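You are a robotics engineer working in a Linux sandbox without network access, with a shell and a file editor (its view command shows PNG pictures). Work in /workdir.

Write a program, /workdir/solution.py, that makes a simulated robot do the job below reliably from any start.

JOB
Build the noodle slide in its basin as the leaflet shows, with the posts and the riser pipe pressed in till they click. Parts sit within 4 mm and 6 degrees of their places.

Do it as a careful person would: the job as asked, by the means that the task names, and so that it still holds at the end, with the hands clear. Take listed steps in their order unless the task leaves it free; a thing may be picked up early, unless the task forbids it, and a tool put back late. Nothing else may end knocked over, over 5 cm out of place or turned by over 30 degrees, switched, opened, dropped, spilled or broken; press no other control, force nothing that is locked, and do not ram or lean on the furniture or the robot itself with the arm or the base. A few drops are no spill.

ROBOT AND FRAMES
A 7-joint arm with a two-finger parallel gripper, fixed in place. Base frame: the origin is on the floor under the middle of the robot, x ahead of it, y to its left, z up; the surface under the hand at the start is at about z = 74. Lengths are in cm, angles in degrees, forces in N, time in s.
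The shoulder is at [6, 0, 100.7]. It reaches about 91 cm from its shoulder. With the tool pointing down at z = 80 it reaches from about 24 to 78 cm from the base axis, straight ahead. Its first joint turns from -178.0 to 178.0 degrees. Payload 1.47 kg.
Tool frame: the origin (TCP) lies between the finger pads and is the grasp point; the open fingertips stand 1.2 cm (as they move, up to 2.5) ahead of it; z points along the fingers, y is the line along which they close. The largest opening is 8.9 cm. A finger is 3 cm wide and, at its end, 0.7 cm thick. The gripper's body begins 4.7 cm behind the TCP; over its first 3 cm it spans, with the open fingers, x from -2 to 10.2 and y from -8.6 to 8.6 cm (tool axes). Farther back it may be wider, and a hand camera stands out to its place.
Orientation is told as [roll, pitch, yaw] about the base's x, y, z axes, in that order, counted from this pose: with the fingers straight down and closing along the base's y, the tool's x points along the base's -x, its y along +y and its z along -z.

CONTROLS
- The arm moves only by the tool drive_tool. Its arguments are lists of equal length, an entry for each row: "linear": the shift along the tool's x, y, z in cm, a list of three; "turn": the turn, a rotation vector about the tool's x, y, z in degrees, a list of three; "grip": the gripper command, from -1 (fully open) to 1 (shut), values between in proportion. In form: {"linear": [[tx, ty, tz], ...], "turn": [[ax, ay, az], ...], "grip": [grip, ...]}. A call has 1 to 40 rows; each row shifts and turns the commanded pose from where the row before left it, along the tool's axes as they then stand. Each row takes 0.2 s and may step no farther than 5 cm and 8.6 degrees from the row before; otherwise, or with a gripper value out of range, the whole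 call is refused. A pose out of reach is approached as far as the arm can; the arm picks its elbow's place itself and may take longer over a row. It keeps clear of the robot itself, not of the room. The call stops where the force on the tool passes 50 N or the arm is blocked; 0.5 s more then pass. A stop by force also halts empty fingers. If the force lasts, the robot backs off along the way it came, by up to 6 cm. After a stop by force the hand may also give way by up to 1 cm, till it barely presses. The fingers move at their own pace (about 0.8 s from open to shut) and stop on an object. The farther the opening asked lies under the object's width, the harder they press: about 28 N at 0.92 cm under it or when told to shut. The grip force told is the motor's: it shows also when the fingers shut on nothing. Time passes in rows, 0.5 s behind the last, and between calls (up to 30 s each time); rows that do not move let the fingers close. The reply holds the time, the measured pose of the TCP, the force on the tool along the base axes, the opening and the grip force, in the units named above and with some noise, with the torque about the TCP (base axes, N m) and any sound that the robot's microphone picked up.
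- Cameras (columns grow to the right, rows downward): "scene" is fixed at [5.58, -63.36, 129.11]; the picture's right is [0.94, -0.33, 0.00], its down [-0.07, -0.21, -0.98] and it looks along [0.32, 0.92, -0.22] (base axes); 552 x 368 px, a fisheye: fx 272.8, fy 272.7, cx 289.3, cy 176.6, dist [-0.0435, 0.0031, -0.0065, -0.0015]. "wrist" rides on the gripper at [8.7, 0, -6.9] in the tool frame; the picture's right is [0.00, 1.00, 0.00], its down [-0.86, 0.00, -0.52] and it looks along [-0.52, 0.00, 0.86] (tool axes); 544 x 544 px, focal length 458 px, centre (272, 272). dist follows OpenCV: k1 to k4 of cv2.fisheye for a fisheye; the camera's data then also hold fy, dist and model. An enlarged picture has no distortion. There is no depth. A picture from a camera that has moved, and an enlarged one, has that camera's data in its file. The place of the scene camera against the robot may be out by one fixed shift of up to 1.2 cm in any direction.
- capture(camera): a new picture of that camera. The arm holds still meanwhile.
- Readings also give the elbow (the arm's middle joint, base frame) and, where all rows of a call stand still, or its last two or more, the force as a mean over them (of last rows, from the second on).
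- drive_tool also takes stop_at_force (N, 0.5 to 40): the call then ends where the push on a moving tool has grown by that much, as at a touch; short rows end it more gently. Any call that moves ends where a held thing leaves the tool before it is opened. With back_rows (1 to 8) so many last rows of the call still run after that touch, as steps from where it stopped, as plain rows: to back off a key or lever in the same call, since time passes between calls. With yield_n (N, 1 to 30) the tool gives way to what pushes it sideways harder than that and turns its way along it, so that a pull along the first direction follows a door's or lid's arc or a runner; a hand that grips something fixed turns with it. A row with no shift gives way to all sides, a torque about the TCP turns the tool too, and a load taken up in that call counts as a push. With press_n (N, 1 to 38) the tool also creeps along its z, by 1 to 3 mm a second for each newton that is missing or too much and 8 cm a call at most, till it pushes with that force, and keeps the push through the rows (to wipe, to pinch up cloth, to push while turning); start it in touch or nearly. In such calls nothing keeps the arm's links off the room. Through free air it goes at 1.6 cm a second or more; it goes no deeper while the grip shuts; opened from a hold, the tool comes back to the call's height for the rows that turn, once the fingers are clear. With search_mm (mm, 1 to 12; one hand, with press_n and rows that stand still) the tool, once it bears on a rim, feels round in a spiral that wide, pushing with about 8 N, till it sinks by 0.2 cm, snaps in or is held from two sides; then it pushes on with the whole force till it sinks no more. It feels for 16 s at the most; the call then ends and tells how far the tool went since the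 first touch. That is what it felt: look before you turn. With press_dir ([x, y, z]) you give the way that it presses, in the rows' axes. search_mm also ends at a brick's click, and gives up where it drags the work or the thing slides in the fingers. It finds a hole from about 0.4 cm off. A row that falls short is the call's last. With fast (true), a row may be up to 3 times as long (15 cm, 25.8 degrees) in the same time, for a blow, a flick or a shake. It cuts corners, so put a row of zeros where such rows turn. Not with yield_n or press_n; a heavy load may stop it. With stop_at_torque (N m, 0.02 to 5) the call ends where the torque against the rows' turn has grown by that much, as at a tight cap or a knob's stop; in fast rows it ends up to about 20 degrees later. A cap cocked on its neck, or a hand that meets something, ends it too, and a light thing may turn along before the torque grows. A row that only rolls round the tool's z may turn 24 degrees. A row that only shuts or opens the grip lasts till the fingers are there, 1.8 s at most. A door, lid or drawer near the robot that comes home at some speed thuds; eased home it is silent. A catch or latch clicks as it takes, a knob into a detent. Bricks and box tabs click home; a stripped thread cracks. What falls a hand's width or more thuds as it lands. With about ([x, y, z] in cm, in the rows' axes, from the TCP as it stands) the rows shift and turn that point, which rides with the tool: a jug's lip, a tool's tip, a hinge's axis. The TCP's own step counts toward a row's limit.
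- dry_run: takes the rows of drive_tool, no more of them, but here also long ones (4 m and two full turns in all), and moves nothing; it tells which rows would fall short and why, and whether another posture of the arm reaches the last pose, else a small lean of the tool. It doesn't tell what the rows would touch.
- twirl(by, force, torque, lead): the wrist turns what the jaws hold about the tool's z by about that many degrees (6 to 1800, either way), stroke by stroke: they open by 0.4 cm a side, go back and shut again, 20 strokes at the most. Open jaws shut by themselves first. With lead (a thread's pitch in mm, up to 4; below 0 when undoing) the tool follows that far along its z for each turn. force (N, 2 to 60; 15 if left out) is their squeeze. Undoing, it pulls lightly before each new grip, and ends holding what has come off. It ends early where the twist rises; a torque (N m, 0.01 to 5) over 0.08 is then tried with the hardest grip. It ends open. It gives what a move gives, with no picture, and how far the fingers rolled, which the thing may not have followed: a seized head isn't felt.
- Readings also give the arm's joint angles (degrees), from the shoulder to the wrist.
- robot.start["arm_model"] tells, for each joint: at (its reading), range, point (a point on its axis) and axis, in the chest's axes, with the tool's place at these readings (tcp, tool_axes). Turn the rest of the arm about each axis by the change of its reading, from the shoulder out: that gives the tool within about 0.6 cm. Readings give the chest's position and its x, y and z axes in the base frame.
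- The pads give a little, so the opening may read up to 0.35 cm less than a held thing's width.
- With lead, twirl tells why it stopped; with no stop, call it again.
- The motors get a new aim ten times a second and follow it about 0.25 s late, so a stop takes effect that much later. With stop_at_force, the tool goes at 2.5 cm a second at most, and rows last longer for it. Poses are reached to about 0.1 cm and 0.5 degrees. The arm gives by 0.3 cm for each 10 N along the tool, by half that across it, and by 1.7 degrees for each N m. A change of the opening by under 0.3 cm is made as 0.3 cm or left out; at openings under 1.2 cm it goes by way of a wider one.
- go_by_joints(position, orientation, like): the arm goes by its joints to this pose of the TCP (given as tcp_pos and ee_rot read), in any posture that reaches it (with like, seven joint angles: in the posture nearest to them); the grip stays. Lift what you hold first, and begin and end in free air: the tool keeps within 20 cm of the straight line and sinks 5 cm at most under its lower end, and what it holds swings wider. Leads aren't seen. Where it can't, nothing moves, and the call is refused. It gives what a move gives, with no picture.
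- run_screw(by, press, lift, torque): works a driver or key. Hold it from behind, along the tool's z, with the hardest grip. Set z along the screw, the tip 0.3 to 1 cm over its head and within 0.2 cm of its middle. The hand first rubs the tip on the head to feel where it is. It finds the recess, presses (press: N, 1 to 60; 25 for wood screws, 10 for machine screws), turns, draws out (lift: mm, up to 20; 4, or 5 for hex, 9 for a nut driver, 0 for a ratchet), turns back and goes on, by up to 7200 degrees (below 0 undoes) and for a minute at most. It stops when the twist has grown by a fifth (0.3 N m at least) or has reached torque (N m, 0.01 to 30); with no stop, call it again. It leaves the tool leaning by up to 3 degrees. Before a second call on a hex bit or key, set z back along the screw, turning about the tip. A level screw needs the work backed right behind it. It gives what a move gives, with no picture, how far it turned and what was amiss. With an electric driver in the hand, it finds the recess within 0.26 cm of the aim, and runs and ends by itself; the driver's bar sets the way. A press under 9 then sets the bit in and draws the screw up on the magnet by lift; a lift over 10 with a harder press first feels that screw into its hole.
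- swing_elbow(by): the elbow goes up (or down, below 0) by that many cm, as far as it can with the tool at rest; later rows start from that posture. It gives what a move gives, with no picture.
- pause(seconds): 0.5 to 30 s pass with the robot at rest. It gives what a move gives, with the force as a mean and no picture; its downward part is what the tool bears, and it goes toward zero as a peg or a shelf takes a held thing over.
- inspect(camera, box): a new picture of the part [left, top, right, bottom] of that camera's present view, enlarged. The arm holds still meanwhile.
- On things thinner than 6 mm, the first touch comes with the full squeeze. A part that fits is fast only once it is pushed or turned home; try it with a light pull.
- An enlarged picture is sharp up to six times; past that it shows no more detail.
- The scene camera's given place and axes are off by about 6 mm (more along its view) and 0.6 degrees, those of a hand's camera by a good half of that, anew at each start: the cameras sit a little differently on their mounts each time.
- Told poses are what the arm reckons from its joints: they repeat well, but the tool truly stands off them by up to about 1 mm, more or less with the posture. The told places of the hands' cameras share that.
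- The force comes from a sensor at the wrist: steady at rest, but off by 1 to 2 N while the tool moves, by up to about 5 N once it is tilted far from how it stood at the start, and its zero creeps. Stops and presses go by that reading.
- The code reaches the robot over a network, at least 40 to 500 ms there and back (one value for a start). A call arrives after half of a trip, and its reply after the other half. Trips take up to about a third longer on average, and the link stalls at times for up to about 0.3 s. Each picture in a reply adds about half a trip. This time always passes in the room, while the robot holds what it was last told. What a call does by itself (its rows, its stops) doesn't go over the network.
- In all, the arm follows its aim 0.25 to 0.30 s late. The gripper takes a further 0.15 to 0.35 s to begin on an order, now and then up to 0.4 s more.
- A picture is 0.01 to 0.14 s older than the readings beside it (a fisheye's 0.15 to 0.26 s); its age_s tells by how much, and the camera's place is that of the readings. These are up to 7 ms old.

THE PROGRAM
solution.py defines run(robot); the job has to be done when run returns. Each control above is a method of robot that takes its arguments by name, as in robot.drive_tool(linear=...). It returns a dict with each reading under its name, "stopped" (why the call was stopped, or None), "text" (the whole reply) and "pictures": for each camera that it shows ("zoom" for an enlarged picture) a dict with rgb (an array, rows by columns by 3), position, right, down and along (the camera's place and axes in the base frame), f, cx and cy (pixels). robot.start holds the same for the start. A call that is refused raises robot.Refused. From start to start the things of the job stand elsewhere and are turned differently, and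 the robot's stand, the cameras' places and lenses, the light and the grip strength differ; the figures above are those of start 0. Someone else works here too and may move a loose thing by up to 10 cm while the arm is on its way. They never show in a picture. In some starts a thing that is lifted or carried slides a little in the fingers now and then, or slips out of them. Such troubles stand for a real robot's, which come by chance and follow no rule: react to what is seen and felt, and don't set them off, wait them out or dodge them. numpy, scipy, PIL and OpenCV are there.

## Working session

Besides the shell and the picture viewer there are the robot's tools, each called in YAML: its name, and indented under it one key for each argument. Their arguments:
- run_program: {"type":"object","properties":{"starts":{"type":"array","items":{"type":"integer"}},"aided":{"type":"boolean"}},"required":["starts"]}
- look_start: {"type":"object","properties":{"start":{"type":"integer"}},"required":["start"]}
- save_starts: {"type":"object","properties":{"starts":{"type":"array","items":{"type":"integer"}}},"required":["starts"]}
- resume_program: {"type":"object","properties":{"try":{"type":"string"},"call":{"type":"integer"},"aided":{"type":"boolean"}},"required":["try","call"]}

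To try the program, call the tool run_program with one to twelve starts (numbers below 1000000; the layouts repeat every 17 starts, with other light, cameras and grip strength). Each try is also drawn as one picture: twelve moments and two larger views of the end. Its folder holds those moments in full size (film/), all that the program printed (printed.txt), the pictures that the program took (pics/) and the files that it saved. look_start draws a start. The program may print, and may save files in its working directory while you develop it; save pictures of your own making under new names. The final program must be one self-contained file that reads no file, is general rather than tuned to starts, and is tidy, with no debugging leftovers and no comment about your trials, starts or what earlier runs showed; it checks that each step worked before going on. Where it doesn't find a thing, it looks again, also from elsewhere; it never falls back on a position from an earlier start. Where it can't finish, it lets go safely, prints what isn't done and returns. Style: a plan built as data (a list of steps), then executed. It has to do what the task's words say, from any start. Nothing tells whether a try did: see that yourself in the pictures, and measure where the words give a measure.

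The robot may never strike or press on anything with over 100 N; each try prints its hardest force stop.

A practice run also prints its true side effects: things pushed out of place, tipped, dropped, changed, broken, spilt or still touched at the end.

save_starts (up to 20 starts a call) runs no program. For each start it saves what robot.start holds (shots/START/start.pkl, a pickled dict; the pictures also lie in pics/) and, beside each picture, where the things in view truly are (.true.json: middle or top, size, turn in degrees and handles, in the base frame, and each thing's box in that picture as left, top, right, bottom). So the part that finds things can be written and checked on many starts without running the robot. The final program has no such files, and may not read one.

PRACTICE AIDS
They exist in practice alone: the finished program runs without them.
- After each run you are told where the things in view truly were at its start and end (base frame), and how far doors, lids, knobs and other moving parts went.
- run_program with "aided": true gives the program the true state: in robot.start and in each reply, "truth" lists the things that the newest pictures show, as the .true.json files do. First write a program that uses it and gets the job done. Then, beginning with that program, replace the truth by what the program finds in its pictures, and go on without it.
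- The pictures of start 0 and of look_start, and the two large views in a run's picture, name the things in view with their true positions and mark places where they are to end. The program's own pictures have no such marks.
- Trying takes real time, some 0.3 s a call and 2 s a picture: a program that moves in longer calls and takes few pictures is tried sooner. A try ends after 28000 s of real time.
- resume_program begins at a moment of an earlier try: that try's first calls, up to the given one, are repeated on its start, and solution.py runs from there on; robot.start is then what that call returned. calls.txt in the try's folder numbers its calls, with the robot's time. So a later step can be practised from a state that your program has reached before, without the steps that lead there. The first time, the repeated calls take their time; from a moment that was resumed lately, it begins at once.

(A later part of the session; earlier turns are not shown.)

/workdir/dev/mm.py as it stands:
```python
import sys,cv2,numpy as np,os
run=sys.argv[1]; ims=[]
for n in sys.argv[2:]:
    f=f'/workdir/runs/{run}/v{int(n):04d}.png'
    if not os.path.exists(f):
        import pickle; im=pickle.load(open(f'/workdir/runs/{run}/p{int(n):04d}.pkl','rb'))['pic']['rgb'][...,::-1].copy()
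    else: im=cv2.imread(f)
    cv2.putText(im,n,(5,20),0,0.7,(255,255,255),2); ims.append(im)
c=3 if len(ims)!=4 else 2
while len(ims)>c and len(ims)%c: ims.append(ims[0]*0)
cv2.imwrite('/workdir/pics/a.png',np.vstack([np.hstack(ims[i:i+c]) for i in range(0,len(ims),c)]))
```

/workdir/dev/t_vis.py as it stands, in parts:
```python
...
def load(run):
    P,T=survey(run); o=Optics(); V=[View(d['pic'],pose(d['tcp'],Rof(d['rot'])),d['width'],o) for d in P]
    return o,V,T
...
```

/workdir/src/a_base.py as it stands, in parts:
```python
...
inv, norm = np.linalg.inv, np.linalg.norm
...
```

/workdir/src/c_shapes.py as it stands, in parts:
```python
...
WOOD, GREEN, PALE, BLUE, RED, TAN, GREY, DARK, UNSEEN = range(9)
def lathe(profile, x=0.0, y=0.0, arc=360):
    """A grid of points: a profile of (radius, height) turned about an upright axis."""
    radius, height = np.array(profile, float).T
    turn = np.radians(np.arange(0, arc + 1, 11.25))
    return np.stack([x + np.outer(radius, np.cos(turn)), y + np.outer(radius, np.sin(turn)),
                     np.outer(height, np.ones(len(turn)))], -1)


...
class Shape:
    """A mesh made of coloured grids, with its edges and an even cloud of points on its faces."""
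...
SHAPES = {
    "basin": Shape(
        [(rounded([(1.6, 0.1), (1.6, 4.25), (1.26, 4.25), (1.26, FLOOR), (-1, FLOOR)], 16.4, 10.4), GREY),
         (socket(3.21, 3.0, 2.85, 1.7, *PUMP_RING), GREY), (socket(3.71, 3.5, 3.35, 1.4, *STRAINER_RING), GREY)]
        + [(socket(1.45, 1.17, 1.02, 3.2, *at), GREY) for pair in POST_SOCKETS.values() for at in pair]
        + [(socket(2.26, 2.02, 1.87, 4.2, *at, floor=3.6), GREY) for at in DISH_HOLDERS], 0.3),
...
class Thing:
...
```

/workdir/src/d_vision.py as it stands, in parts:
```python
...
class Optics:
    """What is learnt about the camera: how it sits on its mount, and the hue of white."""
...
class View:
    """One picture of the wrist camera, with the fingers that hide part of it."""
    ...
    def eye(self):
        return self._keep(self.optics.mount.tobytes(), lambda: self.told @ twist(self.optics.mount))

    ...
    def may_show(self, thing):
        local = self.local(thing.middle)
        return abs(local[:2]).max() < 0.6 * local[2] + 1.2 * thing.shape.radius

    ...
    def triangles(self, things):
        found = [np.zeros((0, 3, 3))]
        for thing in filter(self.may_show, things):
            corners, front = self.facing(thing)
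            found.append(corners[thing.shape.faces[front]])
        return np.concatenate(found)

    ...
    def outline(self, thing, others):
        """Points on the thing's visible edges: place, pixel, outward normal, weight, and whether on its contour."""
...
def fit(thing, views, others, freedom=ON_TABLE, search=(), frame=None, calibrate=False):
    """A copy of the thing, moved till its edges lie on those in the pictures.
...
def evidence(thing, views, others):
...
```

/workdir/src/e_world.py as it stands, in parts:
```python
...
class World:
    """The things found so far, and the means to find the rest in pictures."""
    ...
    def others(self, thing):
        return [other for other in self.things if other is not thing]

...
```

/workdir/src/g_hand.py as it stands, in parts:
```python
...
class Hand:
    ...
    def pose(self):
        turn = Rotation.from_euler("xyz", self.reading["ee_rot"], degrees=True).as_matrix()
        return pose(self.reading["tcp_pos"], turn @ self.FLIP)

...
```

View /workdir/pics/a.png

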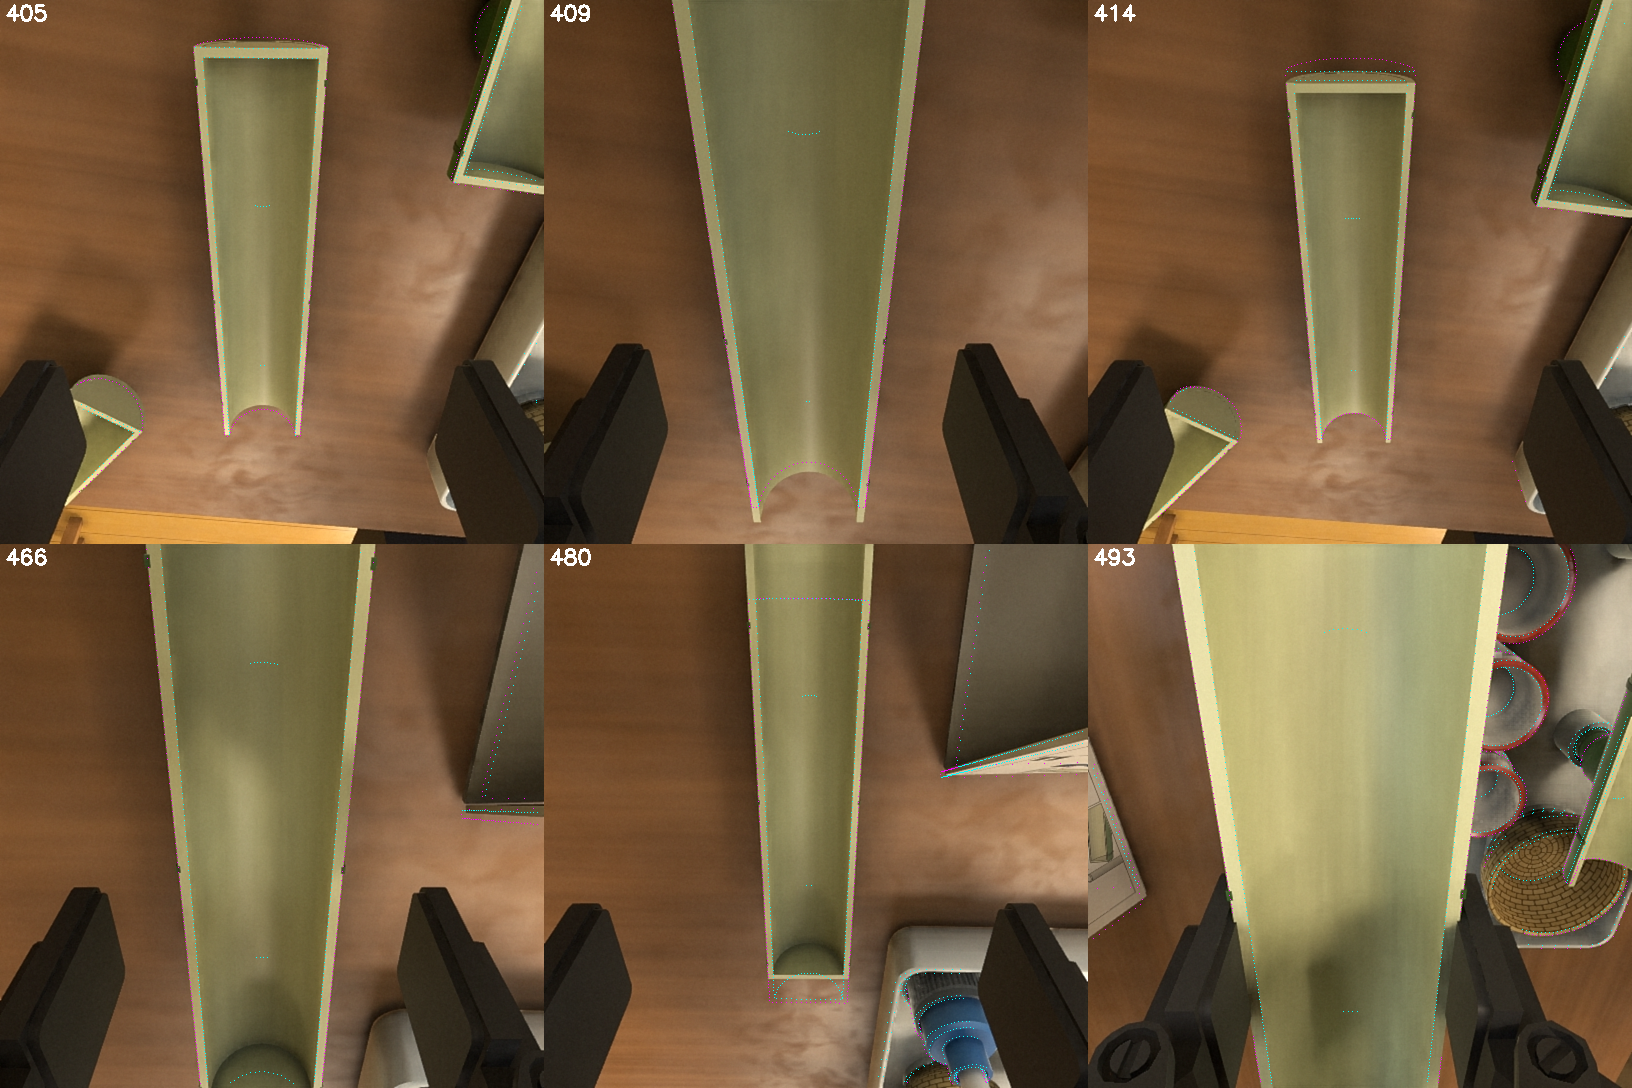

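```bash
cd /workdir && cat > dev/lib.py <<'EOF'
import sys,pickle,glob,time
for f in 'a_base b_arm c_shapes d_vision e_world f_planner i_plan'.split(): exec(compile(open(f'/workdir/src/{f}.py').read(),f,'exec'))
DEBUG=0
NAMES={'noodle basin':'basin','noodle strainer':'strainer','pump screen':'screen','water pump':'pump','relish dish':'dish','pump spout':'spout','riser pipe':'riser'}
def loadp(run,n,W=None):
    d=pickle.load(open(f'/workdir/runs/{run}/p{int(n):04d}.pkl','rb')); s=d['state']
    if W is None:
        W=World(); W.optics=Optics(s['mount'],s['white']); W.table=s['table']; W.wrist=Thing('hand',d['hand'])
        W.things=[Thing(k,l) for k,l,_ in s['things']]
        for t,(_,_,on) in zip(W.things,s['things']): t.on=W.wrist if on=='hand' else None if on is None else W.things[on]
    return W,View(d['pic'],d['hand'],d['width'],W.optics),d['truth'] or []
def pics(run): return sorted(int(f[-8:-4]) for f in glob.glob(f'/workdir/runs/{run}/p0*.pkl')+glob.glob(f'/workdir/runs/{run}/p1*.pkl'))
def true_of(t,T):
    c=[o for o in T if NAMES.get(o['name'],o['name'])==t.kind]
    return min(c,key=lambda o:norm(o['centre']-t.middle)) if c else None
def draw(V,things,out='/workdir/pics/a.png',cols=3,sz=544,col=False):
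    ims=[]
    pal=np.array([(90,55,30),(0,200,0),(200,255,120),(60,100,255),(255,0,0),(255,200,0),(0,120,120),(255,255,255),(0,0,0)],'u1')
    for v in V:
        im=pal[v.colours] if col else v.rgb.copy()
        for t in things:
            if v.may_show(t):
                _,u,_,_,c=v.outline(t,v.triangles([o for o in things if o is not t]))
                for a,cc in zip(u.round().astype(int),c): im[a[1]:a[1]+2,a[0]:a[0]+2]=(255,0,255) if cc else (0,255,255)
        ims.append(cv2.resize(im,(sz,sz),interpolation=cv2.INTER_AREA))
    while len(ims)>cols and len(ims)%cols: ims.append(ims[0]*0)
    cv2.imwrite(out,np.vstack([np.hstack(ims[i:i+cols]) for i in range(0,len(ims),cols)])[...,::-1])
EOF
cat > dev/m_post.py <<'EOF'
exec(open('/workdir/dev/lib.py').read())
def rod(r,L,c,ring):
    mid=[(r,L/2-0.1),(r+0.045,L/2),(r,L/2+0.1)] if ring else []
    return Shape([(lathe([(0,0),(r-c,0),(r,c)]+mid+[(r,L-c),(r-c,L),(0,L)]),GREEN)])
for r,c,ring in ((1,.17,0),(1,.2,0),(1,.2,1),(.98,.2,1),(.96,.2,1)):
    for k,L in (('short post',5.5),('medium post',10.5),('tall post',15)): SHAPES[k]=rod(r,L,c,ring)
    E=[]
    for run in ('012_start1','012_start0'):
        for n in pics(run):
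            W,v,T=loadp(run,n); h=[t for t in W.things if t.on is W.wrist and 'post' in t.kind]
            if not h: continue
            t=h[0]; o=true_of(t,T)
            if norm(o['centre']-t.middle)>1: continue
            t=Thing(t.kind,pose(o['centre']-t.middle)@t.pose); fr=pose(t.middle,v.eye[:3,:3])
            m=fit(t,[v],W.others(h[0]),(.3,.3,.5,2,2,2),(.4,),fr); E.append(np.r_[(m.middle-t.middle)@v.eye[:3,:3],evidence(m,[v],W.others(h[0])).edges])
    print(r,c,ring,len(E),np.mean(E,0).round(3),np.std(E,0).round(3))
EOF
OMP_NUM_THREADS=1 python dev/m_post.py; python dev/mm.py 012_start2 77 81
```

```text
1 0.17 0 18 [ 0.046 -0.087  0.241  0.759] [0.033 0.035 0.086 0.023]
1 0.2 0 18 [ 0.054 -0.129  0.072  0.87 ] [0.037 0.034 0.031 0.051]
1 0.2 1 18 [ 0.049 -0.13   0.059  0.876] [0.035 0.034 0.03  0.045]
0.98 0.2 1 18 [ 0.049 -0.163 -0.087  0.871] [0.035 0.04  0.066 0.046]
0.96 0.2 1 18 [ 0.052 -0.196 -0.232  0.85 ] [0.036 0.047 0.122 0.047]
```

```bash
cd /workdir && ls runs/012_start2/film | tail -4; python - <<'EOF'
import cv2,numpy as np
a=cv2.imread('runs/012_start2/film.png')[600:]; b=cv2.imread('runs/012_start0/film.png')[600:]
cv2.imwrite('pics/b.png',np.vstack([a,b]))
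EOF
```

```text
08_140s.png
09_160s.png
10_184s.png
11_201s.png
```

View /workdir/pics/b.png

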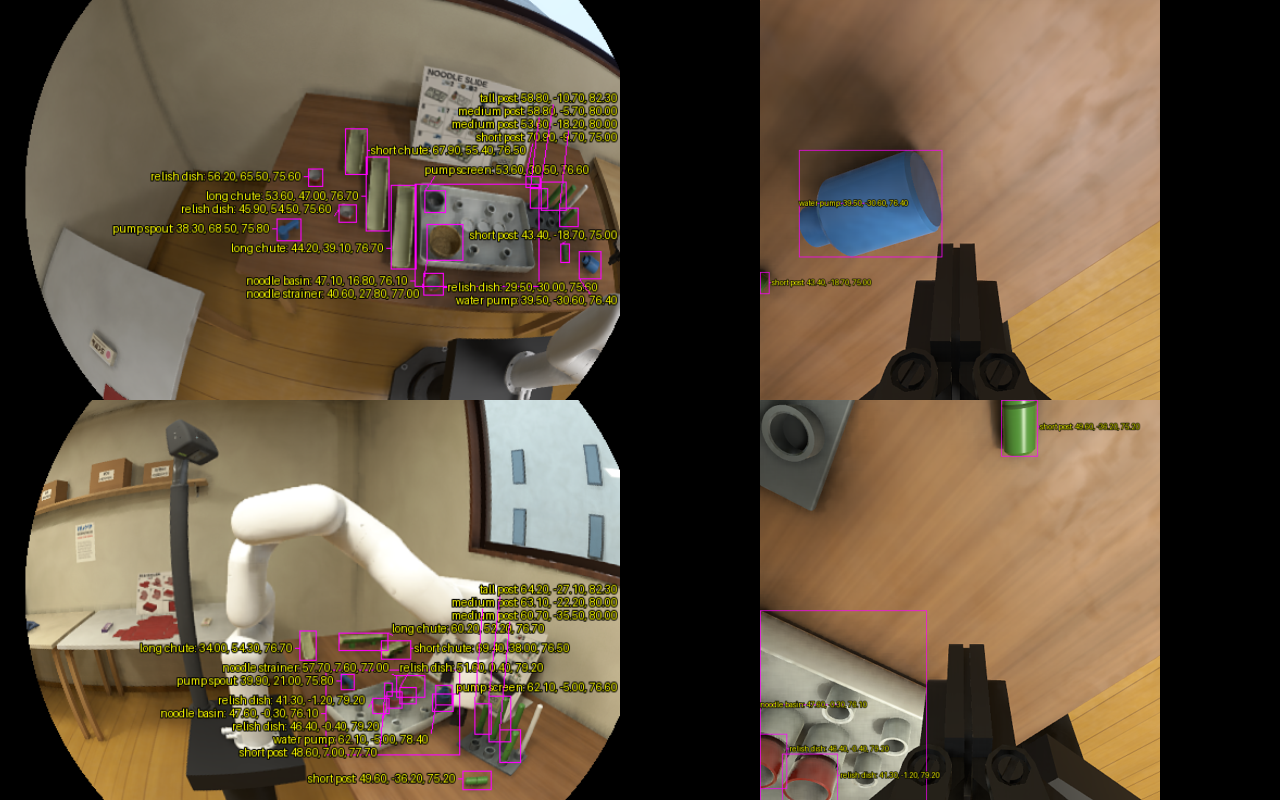

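```bash
cd /workdir && ls && wc -l src/*.py dev/*.py && cat build.sh && cat src/a_base.py src/b_arm.py src/c_shapes.py
```

```text
build.sh
dev
pics
runs
shots
solution.py
src
start0
    69 src/a_base.py
    61 src/b_arm.py
   187 src/c_shapes.py
   377 src/d_vision.py
   124 src/e_world.py
   279 src/f_planner.py
    77 src/g_hand.py
   222 src/h_builder.py
    35 src/i_plan.py
     7 src/j_run.py
    16 dev/data.py
    24 dev/e1.py
    35 dev/e2.py
    22 dev/e3.py
    11 dev/e4.py
    67 dev/explib.py
    44 dev/kin.py
    27 dev/lib.py
    21 dev/m_basin.py
    22 dev/m_chute.py
    20 dev/m_leaf.py
    32 dev/m_parts.py
    16 dev/m_post.py
    16 dev/m_ring.py
   116 dev/mfit.py
     8 dev/mkworlds.py
    11 dev/mm.py
     9 dev/mont.py
    18 dev/rect.py
    14 dev/t_all.py
    12 dev/t_arm.py
    10 dev/t_cal.py
    16 dev/t_chute.py
    31 dev/t_col.py
    17 dev/t_col2.py
    13 dev/t_dbg.py
    13 dev/t_miss.py
    24 dev/t_plan.py
    11 dev/t_scr.py
    40 dev/t_vis.py
    12 dev/x_pull.py
    50 dev/z_dev.py
  2236 total
#!/bin/bash
cd /workdir
cat src/*.py > solution.py
[ "$1" = final ] || cat dev/z_dev.py >> solution.py
python -c "exec(compile(open('/workdir/solution.py').read(),'s','exec'))"
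"""Builds the noodle slide: finds the parts with the wrist camera and fits them in the leaflet's order.

Lengths are in cm, angles in degrees, forces in N. A pose is a 4 x 4 matrix.
"""
import re
from dataclasses import dataclass, field
from functools import lru_cache
from itertools import product

import cv2
import numpy as np
from scipy.optimize import least_squares
from scipy.spatial import cKDTree
from scipy.spatial.transform import Rotation

TABLE = 74.0
X, Y, Z = np.eye(3)
inv, norm = np.linalg.inv, np.linalg.norm


# ---------------------------------------------------------------- poses

def spin(axis, degrees):
    return Rotation.from_rotvec(np.multiply.outer(np.radians(degrees), axis)).as_matrix()


def pose(place=(0, 0, 0), turn=np.eye(3)):
    T = np.eye(4)
    T[:3, :3], T[:3, 3] = turn, place
    return T


def shift(x=0.0, y=0.0, z=0.0):
    return pose((x, y, z))


def about(axis, degrees):
    return pose(turn=spin(axis, degrees))


def twist(six):
    return pose(six[:3], Rotation.from_rotvec(six[3:], degrees=True).as_matrix())


def untwist(T):
    return np.r_[T[:3, 3], Rotation.from_matrix(T[:3, :3]).as_rotvec(degrees=True)]


def apply(T, points):
    return points @ T[:3, :3].T + T[:3, 3]


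def apart(A, B):
    """The distance and the angle between two poses."""
    six = untwist(inv(A) @ B)
    return norm(six[:3]), norm(six[3:])


def angle(a, b):
    return np.degrees(np.arctan2(norm(np.cross(a, b)), np.dot(a, b)))


def heading(vector):
    return np.degrees(np.arctan2(vector[..., 1], vector[..., 0]))


def wrap(degrees):
    return (degrees + 180) % 360 - 180


# ---------------------------------------------------------------- the arm's kinematics

class Arm:
    """Kinematics from the robot's own arm model, for postures with the elbow up and the third joint at zero."""
    LOW = np.array([-150, -75, -1, 14, -115, -70, -158])
    HIGH = np.array([150, 105, 1, 175, 115, 160, 158])

    def __init__(self, start):
        model, chest = start["arm_model"], np.array(start["chest position"])
        self.points, self.axes = np.array(model["point"]) + chest, np.array(model["axis"])
        self.axes /= norm(self.axes, axis=1)[:, None]
        self.tool = pose(model["tcp"] + chest, Rotation.from_matrix(np.transpose(model["tool_axes"])).as_matrix())
        self.tool, self.points, self.axes = (part[0] for part in self.forward(-np.array(model["at"])))
        self.shoulder = self.points[1]

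    def forward(self, joints):
        """The tool's poses, and each joint's point and axis, for rows of joint angles."""
        joints = np.atleast_2d(joints)
        T, points, axes = np.tile(np.eye(4), (len(joints), 1, 1)), [], []
        for point, axis, turn in zip(self.points, self.axes, joints.T):
            points.append(T[:, :3, :3] @ point + T[:, :3, 3])
            axes.append(T[:, :3, :3] @ axis)
            T[:, :3, :3] = T[:, :3, :3] @ spin(axis, turn)
            T[:, :3, 3] = points[-1] - T[:, :3, :3] @ point
        return T @ self.tool, np.stack(points, 1), np.stack(axes, 1)

    def _with_last_joint(self, poses, q7):
        """The joints that bring the wrist where q7 puts it, how far they miss being square, and the reach left."""
        moved = poses @ inv(self.tool)
        hand = moved[:, :3, :3] @ spin(self.axes[6], -q7)
        wrist = (moved[:, :3, :3] @ self.points[6] + moved[:, :3, 3]
                 + hand @ (self.points[5] - self.points[6]) - self.shoulder)
        upper, fore = (complex(v[2], v[0]) for v in (self.points[3] - self.shoulder, self.points[5] - self.points[3]))
        span = wrist[:, 2] + 1j * np.hypot(wrist[:, 0], wrist[:, 1])
        cosine = (abs(span) ** 2 + abs(upper) ** 2 - abs(fore) ** 2) / (2 * abs(span) * abs(upper))
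        elbow = abs(upper) * np.exp(1j * (np.angle(span) - np.arccos(np.clip(cosine, -1, 1))))
        q1, q2 = heading(wrist), np.angle(elbow / upper, deg=True)
        q4 = (np.angle((span - elbow) / fore, deg=True) - q2 + 90) % 360 - 90
        rest = (spin(Z, q1) @ spin(Y, q2 + q4)).transpose(0, 2, 1) @ hand
        q5 = np.degrees(np.arctan2(-rest[:, 0, 1], rest[:, 1, 1]))
        q6 = np.degrees(np.arctan2(-rest[:, 2, 0], rest[:, 2, 2]))
        return np.c_[q1, q2, 0 * q1, q4, q5, q6, q7], rest[:, 2, 1], abs(upper) + abs(fore) - abs(span)

    def inverse(self, poses):
        """Joint angles for each pose; NaN where it is out of easy reach."""
        poses, grid = np.reshape(poses, (-1, 4, 4)), np.linspace(-180, 180, 31)
        miss = self._with_last_joint(np.repeat(poses, len(grid), 0), np.tile(grid, len(poses)))[1]
        miss = miss.reshape(len(poses), len(grid))
        which, at = np.nonzero(miss[:, :-1] * miss[:, 1:] <= 0)
        low, high, at_low = grid[at], grid[at + 1], miss[which, at]
        for _ in range(10):
            joints, miss, slack = self._with_last_joint(poses[which], (low + high) / 2)
            beyond = miss * at_low > 0
            low, high = np.where(beyond, joints[:, 6], low), np.where(beyond, high, joints[:, 6])
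        good = np.flatnonzero((slack > 0.6) & (joints > self.LOW).all(1) & (joints < self.HIGH).all(1))
        good = good[np.argsort(-abs(joints[good, 4]))]
        found = np.full((len(poses), 7), np.nan)
        found[which[good]] = joints[good]
        return found


# ---------------------------------------------------------------- shapes of the things

WOOD, GREEN, PALE, BLUE, RED, TAN, GREY, DARK, UNSEEN = range(9)


def lathe(profile, x=0.0, y=0.0, arc=360):
    """A grid of points: a profile of (radius, height) turned about an upright axis."""
    radius, height = np.array(profile, float).T
    turn = np.radians(np.arange(0, arc + 1, 11.25))
    return np.stack([x + np.outer(radius, np.cos(turn)), y + np.outer(radius, np.sin(turn)),
                     np.outer(height, np.ones(len(turn)))], -1)


def rounded(profile, half_x, half_y, x=0.0, steps=4):
    """A grid of points: a profile of (offset, height) led round a rectangle; offset -1 is the middle."""
    offset, height = np.array(profile, float).T
    corner = np.r_[np.repeat(np.arange(4), steps + 1), 0]
    turn = np.radians(90 * corner + np.r_[np.tile(np.linspace(0, 90, steps + 1), 4), 0])
    ring = (offset >= 0)[:, None]
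    return np.stack([x + ring * (np.outer(offset, np.cos(turn)) + half_x * np.array([1, -1, -1, 1])[corner]),
                     ring * (np.outer(offset, np.sin(turn)) + half_y * np.array([1, 1, -1, -1])[corner]),
                     np.outer(height, np.ones(len(turn)))], -1)


def block(half_x, half_y, low, high, x=0.0):
    return rounded([(-1, low), (0, low), (0, high), (-1, high)], half_x, half_y, x, 1)


def socket(outer, mouth, bore, top, x, y, floor=0.8):
    return lathe([(outer, 0.8), (outer, top), (mouth, top), (bore, top - 0.16), (bore, floor), (0, floor)], x, y)


class Shape:
    """A mesh made of coloured grids, with its edges and an even cloud of points on its faces."""

    def __init__(self, pieces, spacing=0.22):
        self.corners = np.concatenate([grid.reshape(-1, 3) for grid, _ in pieces])
        faces, colours, first = [], [], 0
        for grid, colour in pieces:
            index = first + np.arange(grid.size // 3).reshape(grid.shape[:2])
            a, b, c, d = (part.ravel() for part in (index[:-1, :-1], index[:-1, 1:], index[1:, 1:], index[1:, :-1]))
            faces += [np.c_[a, b, c], np.c_[a, c, d]]
            colours += 2 * [np.repeat(np.broadcast_to(colour, len(grid) - 1), grid.shape[1] - 1)]
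            first += index.size
        _, kept, same = np.unique(self.corners.round(4) + 0.0, axis=0, return_index=True, return_inverse=True)
        faces = kept[same.ravel()][np.concatenate(faces)]
        a, b, c = self.corners[faces].transpose(1, 0, 2)
        normals = np.cross(b - a, c - a)
        area = norm(normals, axis=1) / 2
        real = area > 1e-7
        self.faces, self.colours, area = faces[real], np.concatenate(colours)[real], area[real]
        self.normals = normals[real] / (2 * area[:, None])

        sides = np.sort(self.faces[:, [0, 1, 1, 2, 2, 0]].reshape(-1, 2), 1)
        self.edges, one = np.unique(sides, axis=0, return_index=True)
        other = len(sides) - 1 - np.unique(sides[::-1], axis=0, return_index=True)[1]
        self.beside = np.c_[one, other] // 3
        self.sharp = np.einsum("ij,ij->i", *self.normals[self.beside.T]) < 0.8

        random = np.random.default_rng(0)
        face = random.choice(len(area), int(6 * area.sum() / spacing ** 2), p=area / area.sum())
        points = np.einsum("ij,ijk->ik", random.dirichlet([1, 1, 1], len(face)), self.corners[self.faces[face]])
        even = np.sort(np.unique(np.floor(points / spacing), axis=0, return_index=True)[1])
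        self.points, self.point_faces = points[even], face[even]
        hull = np.r_[self.corners, self.points]
        self.cloud = hull[np.unique(np.floor(hull / 0.5), axis=0, return_index=True)[1]]
        self.low, self.high = self.corners.min(0), self.corners.max(0)
        self.middle = (self.low + self.high) / 2
        self.radius = norm(self.corners - self.middle, axis=1).max()

    def resting(self, turn):
        """The pose of the shape, so turned, with its middle over the origin and its lowest point at zero."""
        return shift(*-apply(turn, self.middle)[:2], -apply(turn, self.corners)[:, 2].min()) @ turn


def rod_shape(radius, length, colour):
    return Shape([(lathe([(0, 0), (radius - 0.17, 0), (radius, 0.17), (radius, length - 0.17),
                          (radius - 0.17, length), (0, length)]), colour)])


def chute_shape(half, feet, rim):
    """A sloping half pipe on two sockets, closed at its high end (-x)."""
    outer, inner, back = 2.4, 2.1, 0.32 - half
    pipe = lathe([(0, -half), (outer, -half), (outer, half), (inner, half), (inner, back), (0, back)], arc=180)
    cut = np.array([[(-half, 0, 0), (back, 0, 0)], [(-half, outer, 0), (back, inner, 0)],
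                    [(half, outer, 0), (half, inner, 0)]])
    slope = shift(z=rim) @ about(Y, 4)
    pieces = [(pipe[..., [2, 0, 1]] * [1, -1, -1], [PALE, GREEN, PALE, PALE, PALE]),
              (cut, PALE), (cut[:, ::-1] * [1, -1, 1], PALE)]
    return Shape([(apply(slope, grid), colour) for grid, colour in pieces]
                 + [(lathe([(0, 0), (1.43, 0), (1.43, rim - 2.25 - 0.07 * x), (0, rim - 2.25 - 0.07 * x)], x), GREEN)
                    for x in (-feet, feet)])


POST_SOCKETS = {"short": [(-2.2, -7), (8.8, -7)], "medium": [(11.8, 5.5), (11.8, -1.3)], "tall": [(-5.8, 7), (5.2, 7)]}
DISH_HOLDERS = [(-4, 0), (1.2, 0), (6.4, 0)]
PUMP_RING, STRAINER_RING = (-13.5, 7), (-11.2, -6.2)
RACK_SLOTS = [(x, 2.55) for x in (-7.5, -2.5, 2.5, 7.5)] + [(x, -2.6) for x in (-5, 0, 5)]
FLOOR = 0.8

SHAPES = {
    "basin": Shape(
        [(rounded([(1.6, 0.1), (1.6, 4.25), (1.26, 4.25), (1.26, FLOOR), (-1, FLOOR)], 16.4, 10.4), GREY),
         (socket(3.21, 3.0, 2.85, 1.7, *PUMP_RING), GREY), (socket(3.71, 3.5, 3.35, 1.4, *STRAINER_RING), GREY)]
        + [(socket(1.45, 1.17, 1.02, 3.2, *at), GREY) for pair in POST_SOCKETS.values() for at in pair]
        + [(socket(2.26, 2.02, 1.87, 4.2, *at, floor=3.6), GREY) for at in DISH_HOLDERS], 0.3),
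    "leaflet": Shape([(apply(shift(z=1) @ about(Y, 30), block(0.15, 21, 0, 29.7, 0.15)), GREY),
                      (block(9.8, 20, 0, 0.3, 10.2), GREY)], 0.45),
    "rack": Shape([(block(9.6, 4.75, 0, FLOOR), GREY)]
                  + [(socket(1.5, 1.25, 1.12, 2.7, *at), GREY) for at in RACK_SLOTS]),
    "strainer": Shape([(lathe([(0, 0), (3.22, 0), (3.22, 1.05), (4.5, 2.9), (4.5, 4.4), (4.2, 4.4), (4.2, 2.95),
                               (2.9, 1.1), (2.9, 0.3), (0, 0.3)]), TAN)]),
    "screen": Shape([(lathe([(2.45, 0), (2.77, 0), (2.77, 3.6), (2.45, 3.6), (2.45, 0)]),
                      [GREY, DARK, GREY, DARK])]),
    "pump": Shape([(lathe([(0, 0), (2.2, 0), (2.37, 0.17), (2.37, 5.18), (2.1, 5.45), (1.25, 5.45), (1.25, 7.3),
                           (0.98, 7.3), (0.82, 7.14), (0.82, 5.5), (0, 5.5)]), BLUE)]),
    "dish": Shape([(lathe([(0, 0), (1.75, 0), (1.75, 0.65), (2.25, 1.4), (2.25, 3.2), (1.95, 3.2), (1.95, 1.4),
                           (1.45, 0.65), (1.45, 0.3), (0, 0.3)]), 5 * [RED] + 4 * [DARK])]),
    "short post": rod_shape(1.0, 5.5, GREEN),
    "medium post": rod_shape(1.0, 10.5, GREEN),
    "tall post": rod_shape(1.0, 15.0, GREEN),
    "riser": rod_shape(0.8, 16.8, GREY),
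    "long chute": chute_shape(11.27, 5.5, 4.69),
    "short chute": chute_shape(8.0, 3.4, 4.55),
    "spout": Shape([(lathe([(0, 0), (1.3, 0), (1.3, 3.4), (1.1, 3.6), (0, 3.6)]), BLUE),
                    (lathe([(0, 0), (0.62, 0), (0.7, 2.4), (0, 2.4)], 4.23), BLUE),
                    (rounded([(-1, 2.1), (0.1, 2.1), (0.25, 2.25), (0.25, 3.2), (0.1, 3.35), (-1, 3.35)],
                             2.23, 0.55, 2.48, 2), BLUE)]),
}

ROUND = {"strainer", "screen", "pump", "dish", "short post", "medium post", "tall post", "riser"}
RODS = ("riser", "tall post", "medium post", "short post")
FIXTURES = ("basin", "leaflet", "rack")


def rest_turns(kind):
    """The ways a thing can lie on the table, the upright one first."""
    if kind in FIXTURES:
        return [about(X, 0)]
    if kind in ROUND:
        return [about(Y, tilt) for tilt in ((0, 90) if kind in RODS + ("pump", "screen") else (0, 90, 180))]
    return [about(X, roll) for roll in ((0, 90, -90, 180) if kind == "spout" else (0, 70, -70, 180))]


def hand_boxes(opening):
    """Boxes (x, y, z from; x, y, z to) round the half of the hand with y > 0, in tool axes; the finger first."""
    pad, tip = opening / 2, fingertip(opening)
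    return np.array([(-1.6, pad, tip - 4.15, 1.6, pad + 0.72, tip),
                     (-0.8, pad, tip - 4.2, 0.8, pad + 1.42, tip - 0.8),
                     (-1.4, pad, tip - 5.4, 1.4, pad + 1.8, tip - 4.0),
                     (-1.2, 0, -10, 1.2, pad + 3.4, tip - 4.7),
                     (-1.2, 0, -10, 1.2, 0.75 * pad + 6.1, tip - 5.9),
                     (-2.8, -1, -16, 3.4, 5.7, -4.3),
                     (-4.3, -1, -30, 4.3, 5.7, -7),
                     (-6.3, -1, -12.8, 0, 2.2, -7.8),
                     (7, -1, -11, 11.6, 2.6, -6.2),
                     (0, -1, -13.8, 9.5, 2, -8.7)])


def fingertip(opening):
    """How far the fingertips stand ahead of the TCP."""
    return np.sqrt(5.5 ** 2 - (opening / 2 - 0.9) ** 2) - 2.98


@dataclass(eq=False)
class Thing:
    kind: str
    local: np.ndarray
    on: object = None

    @property
    def shape(self):
        return SHAPES[self.kind]

    @property
    def pose(self):
        return self.local if self.on is None else self.on.pose @ self.local

    @property
    def middle(self):
        return apply(self.pose, self.shape.middle)

    @property
    def tilt(self):
        return angle(self.pose[:3, 2], Z)
```

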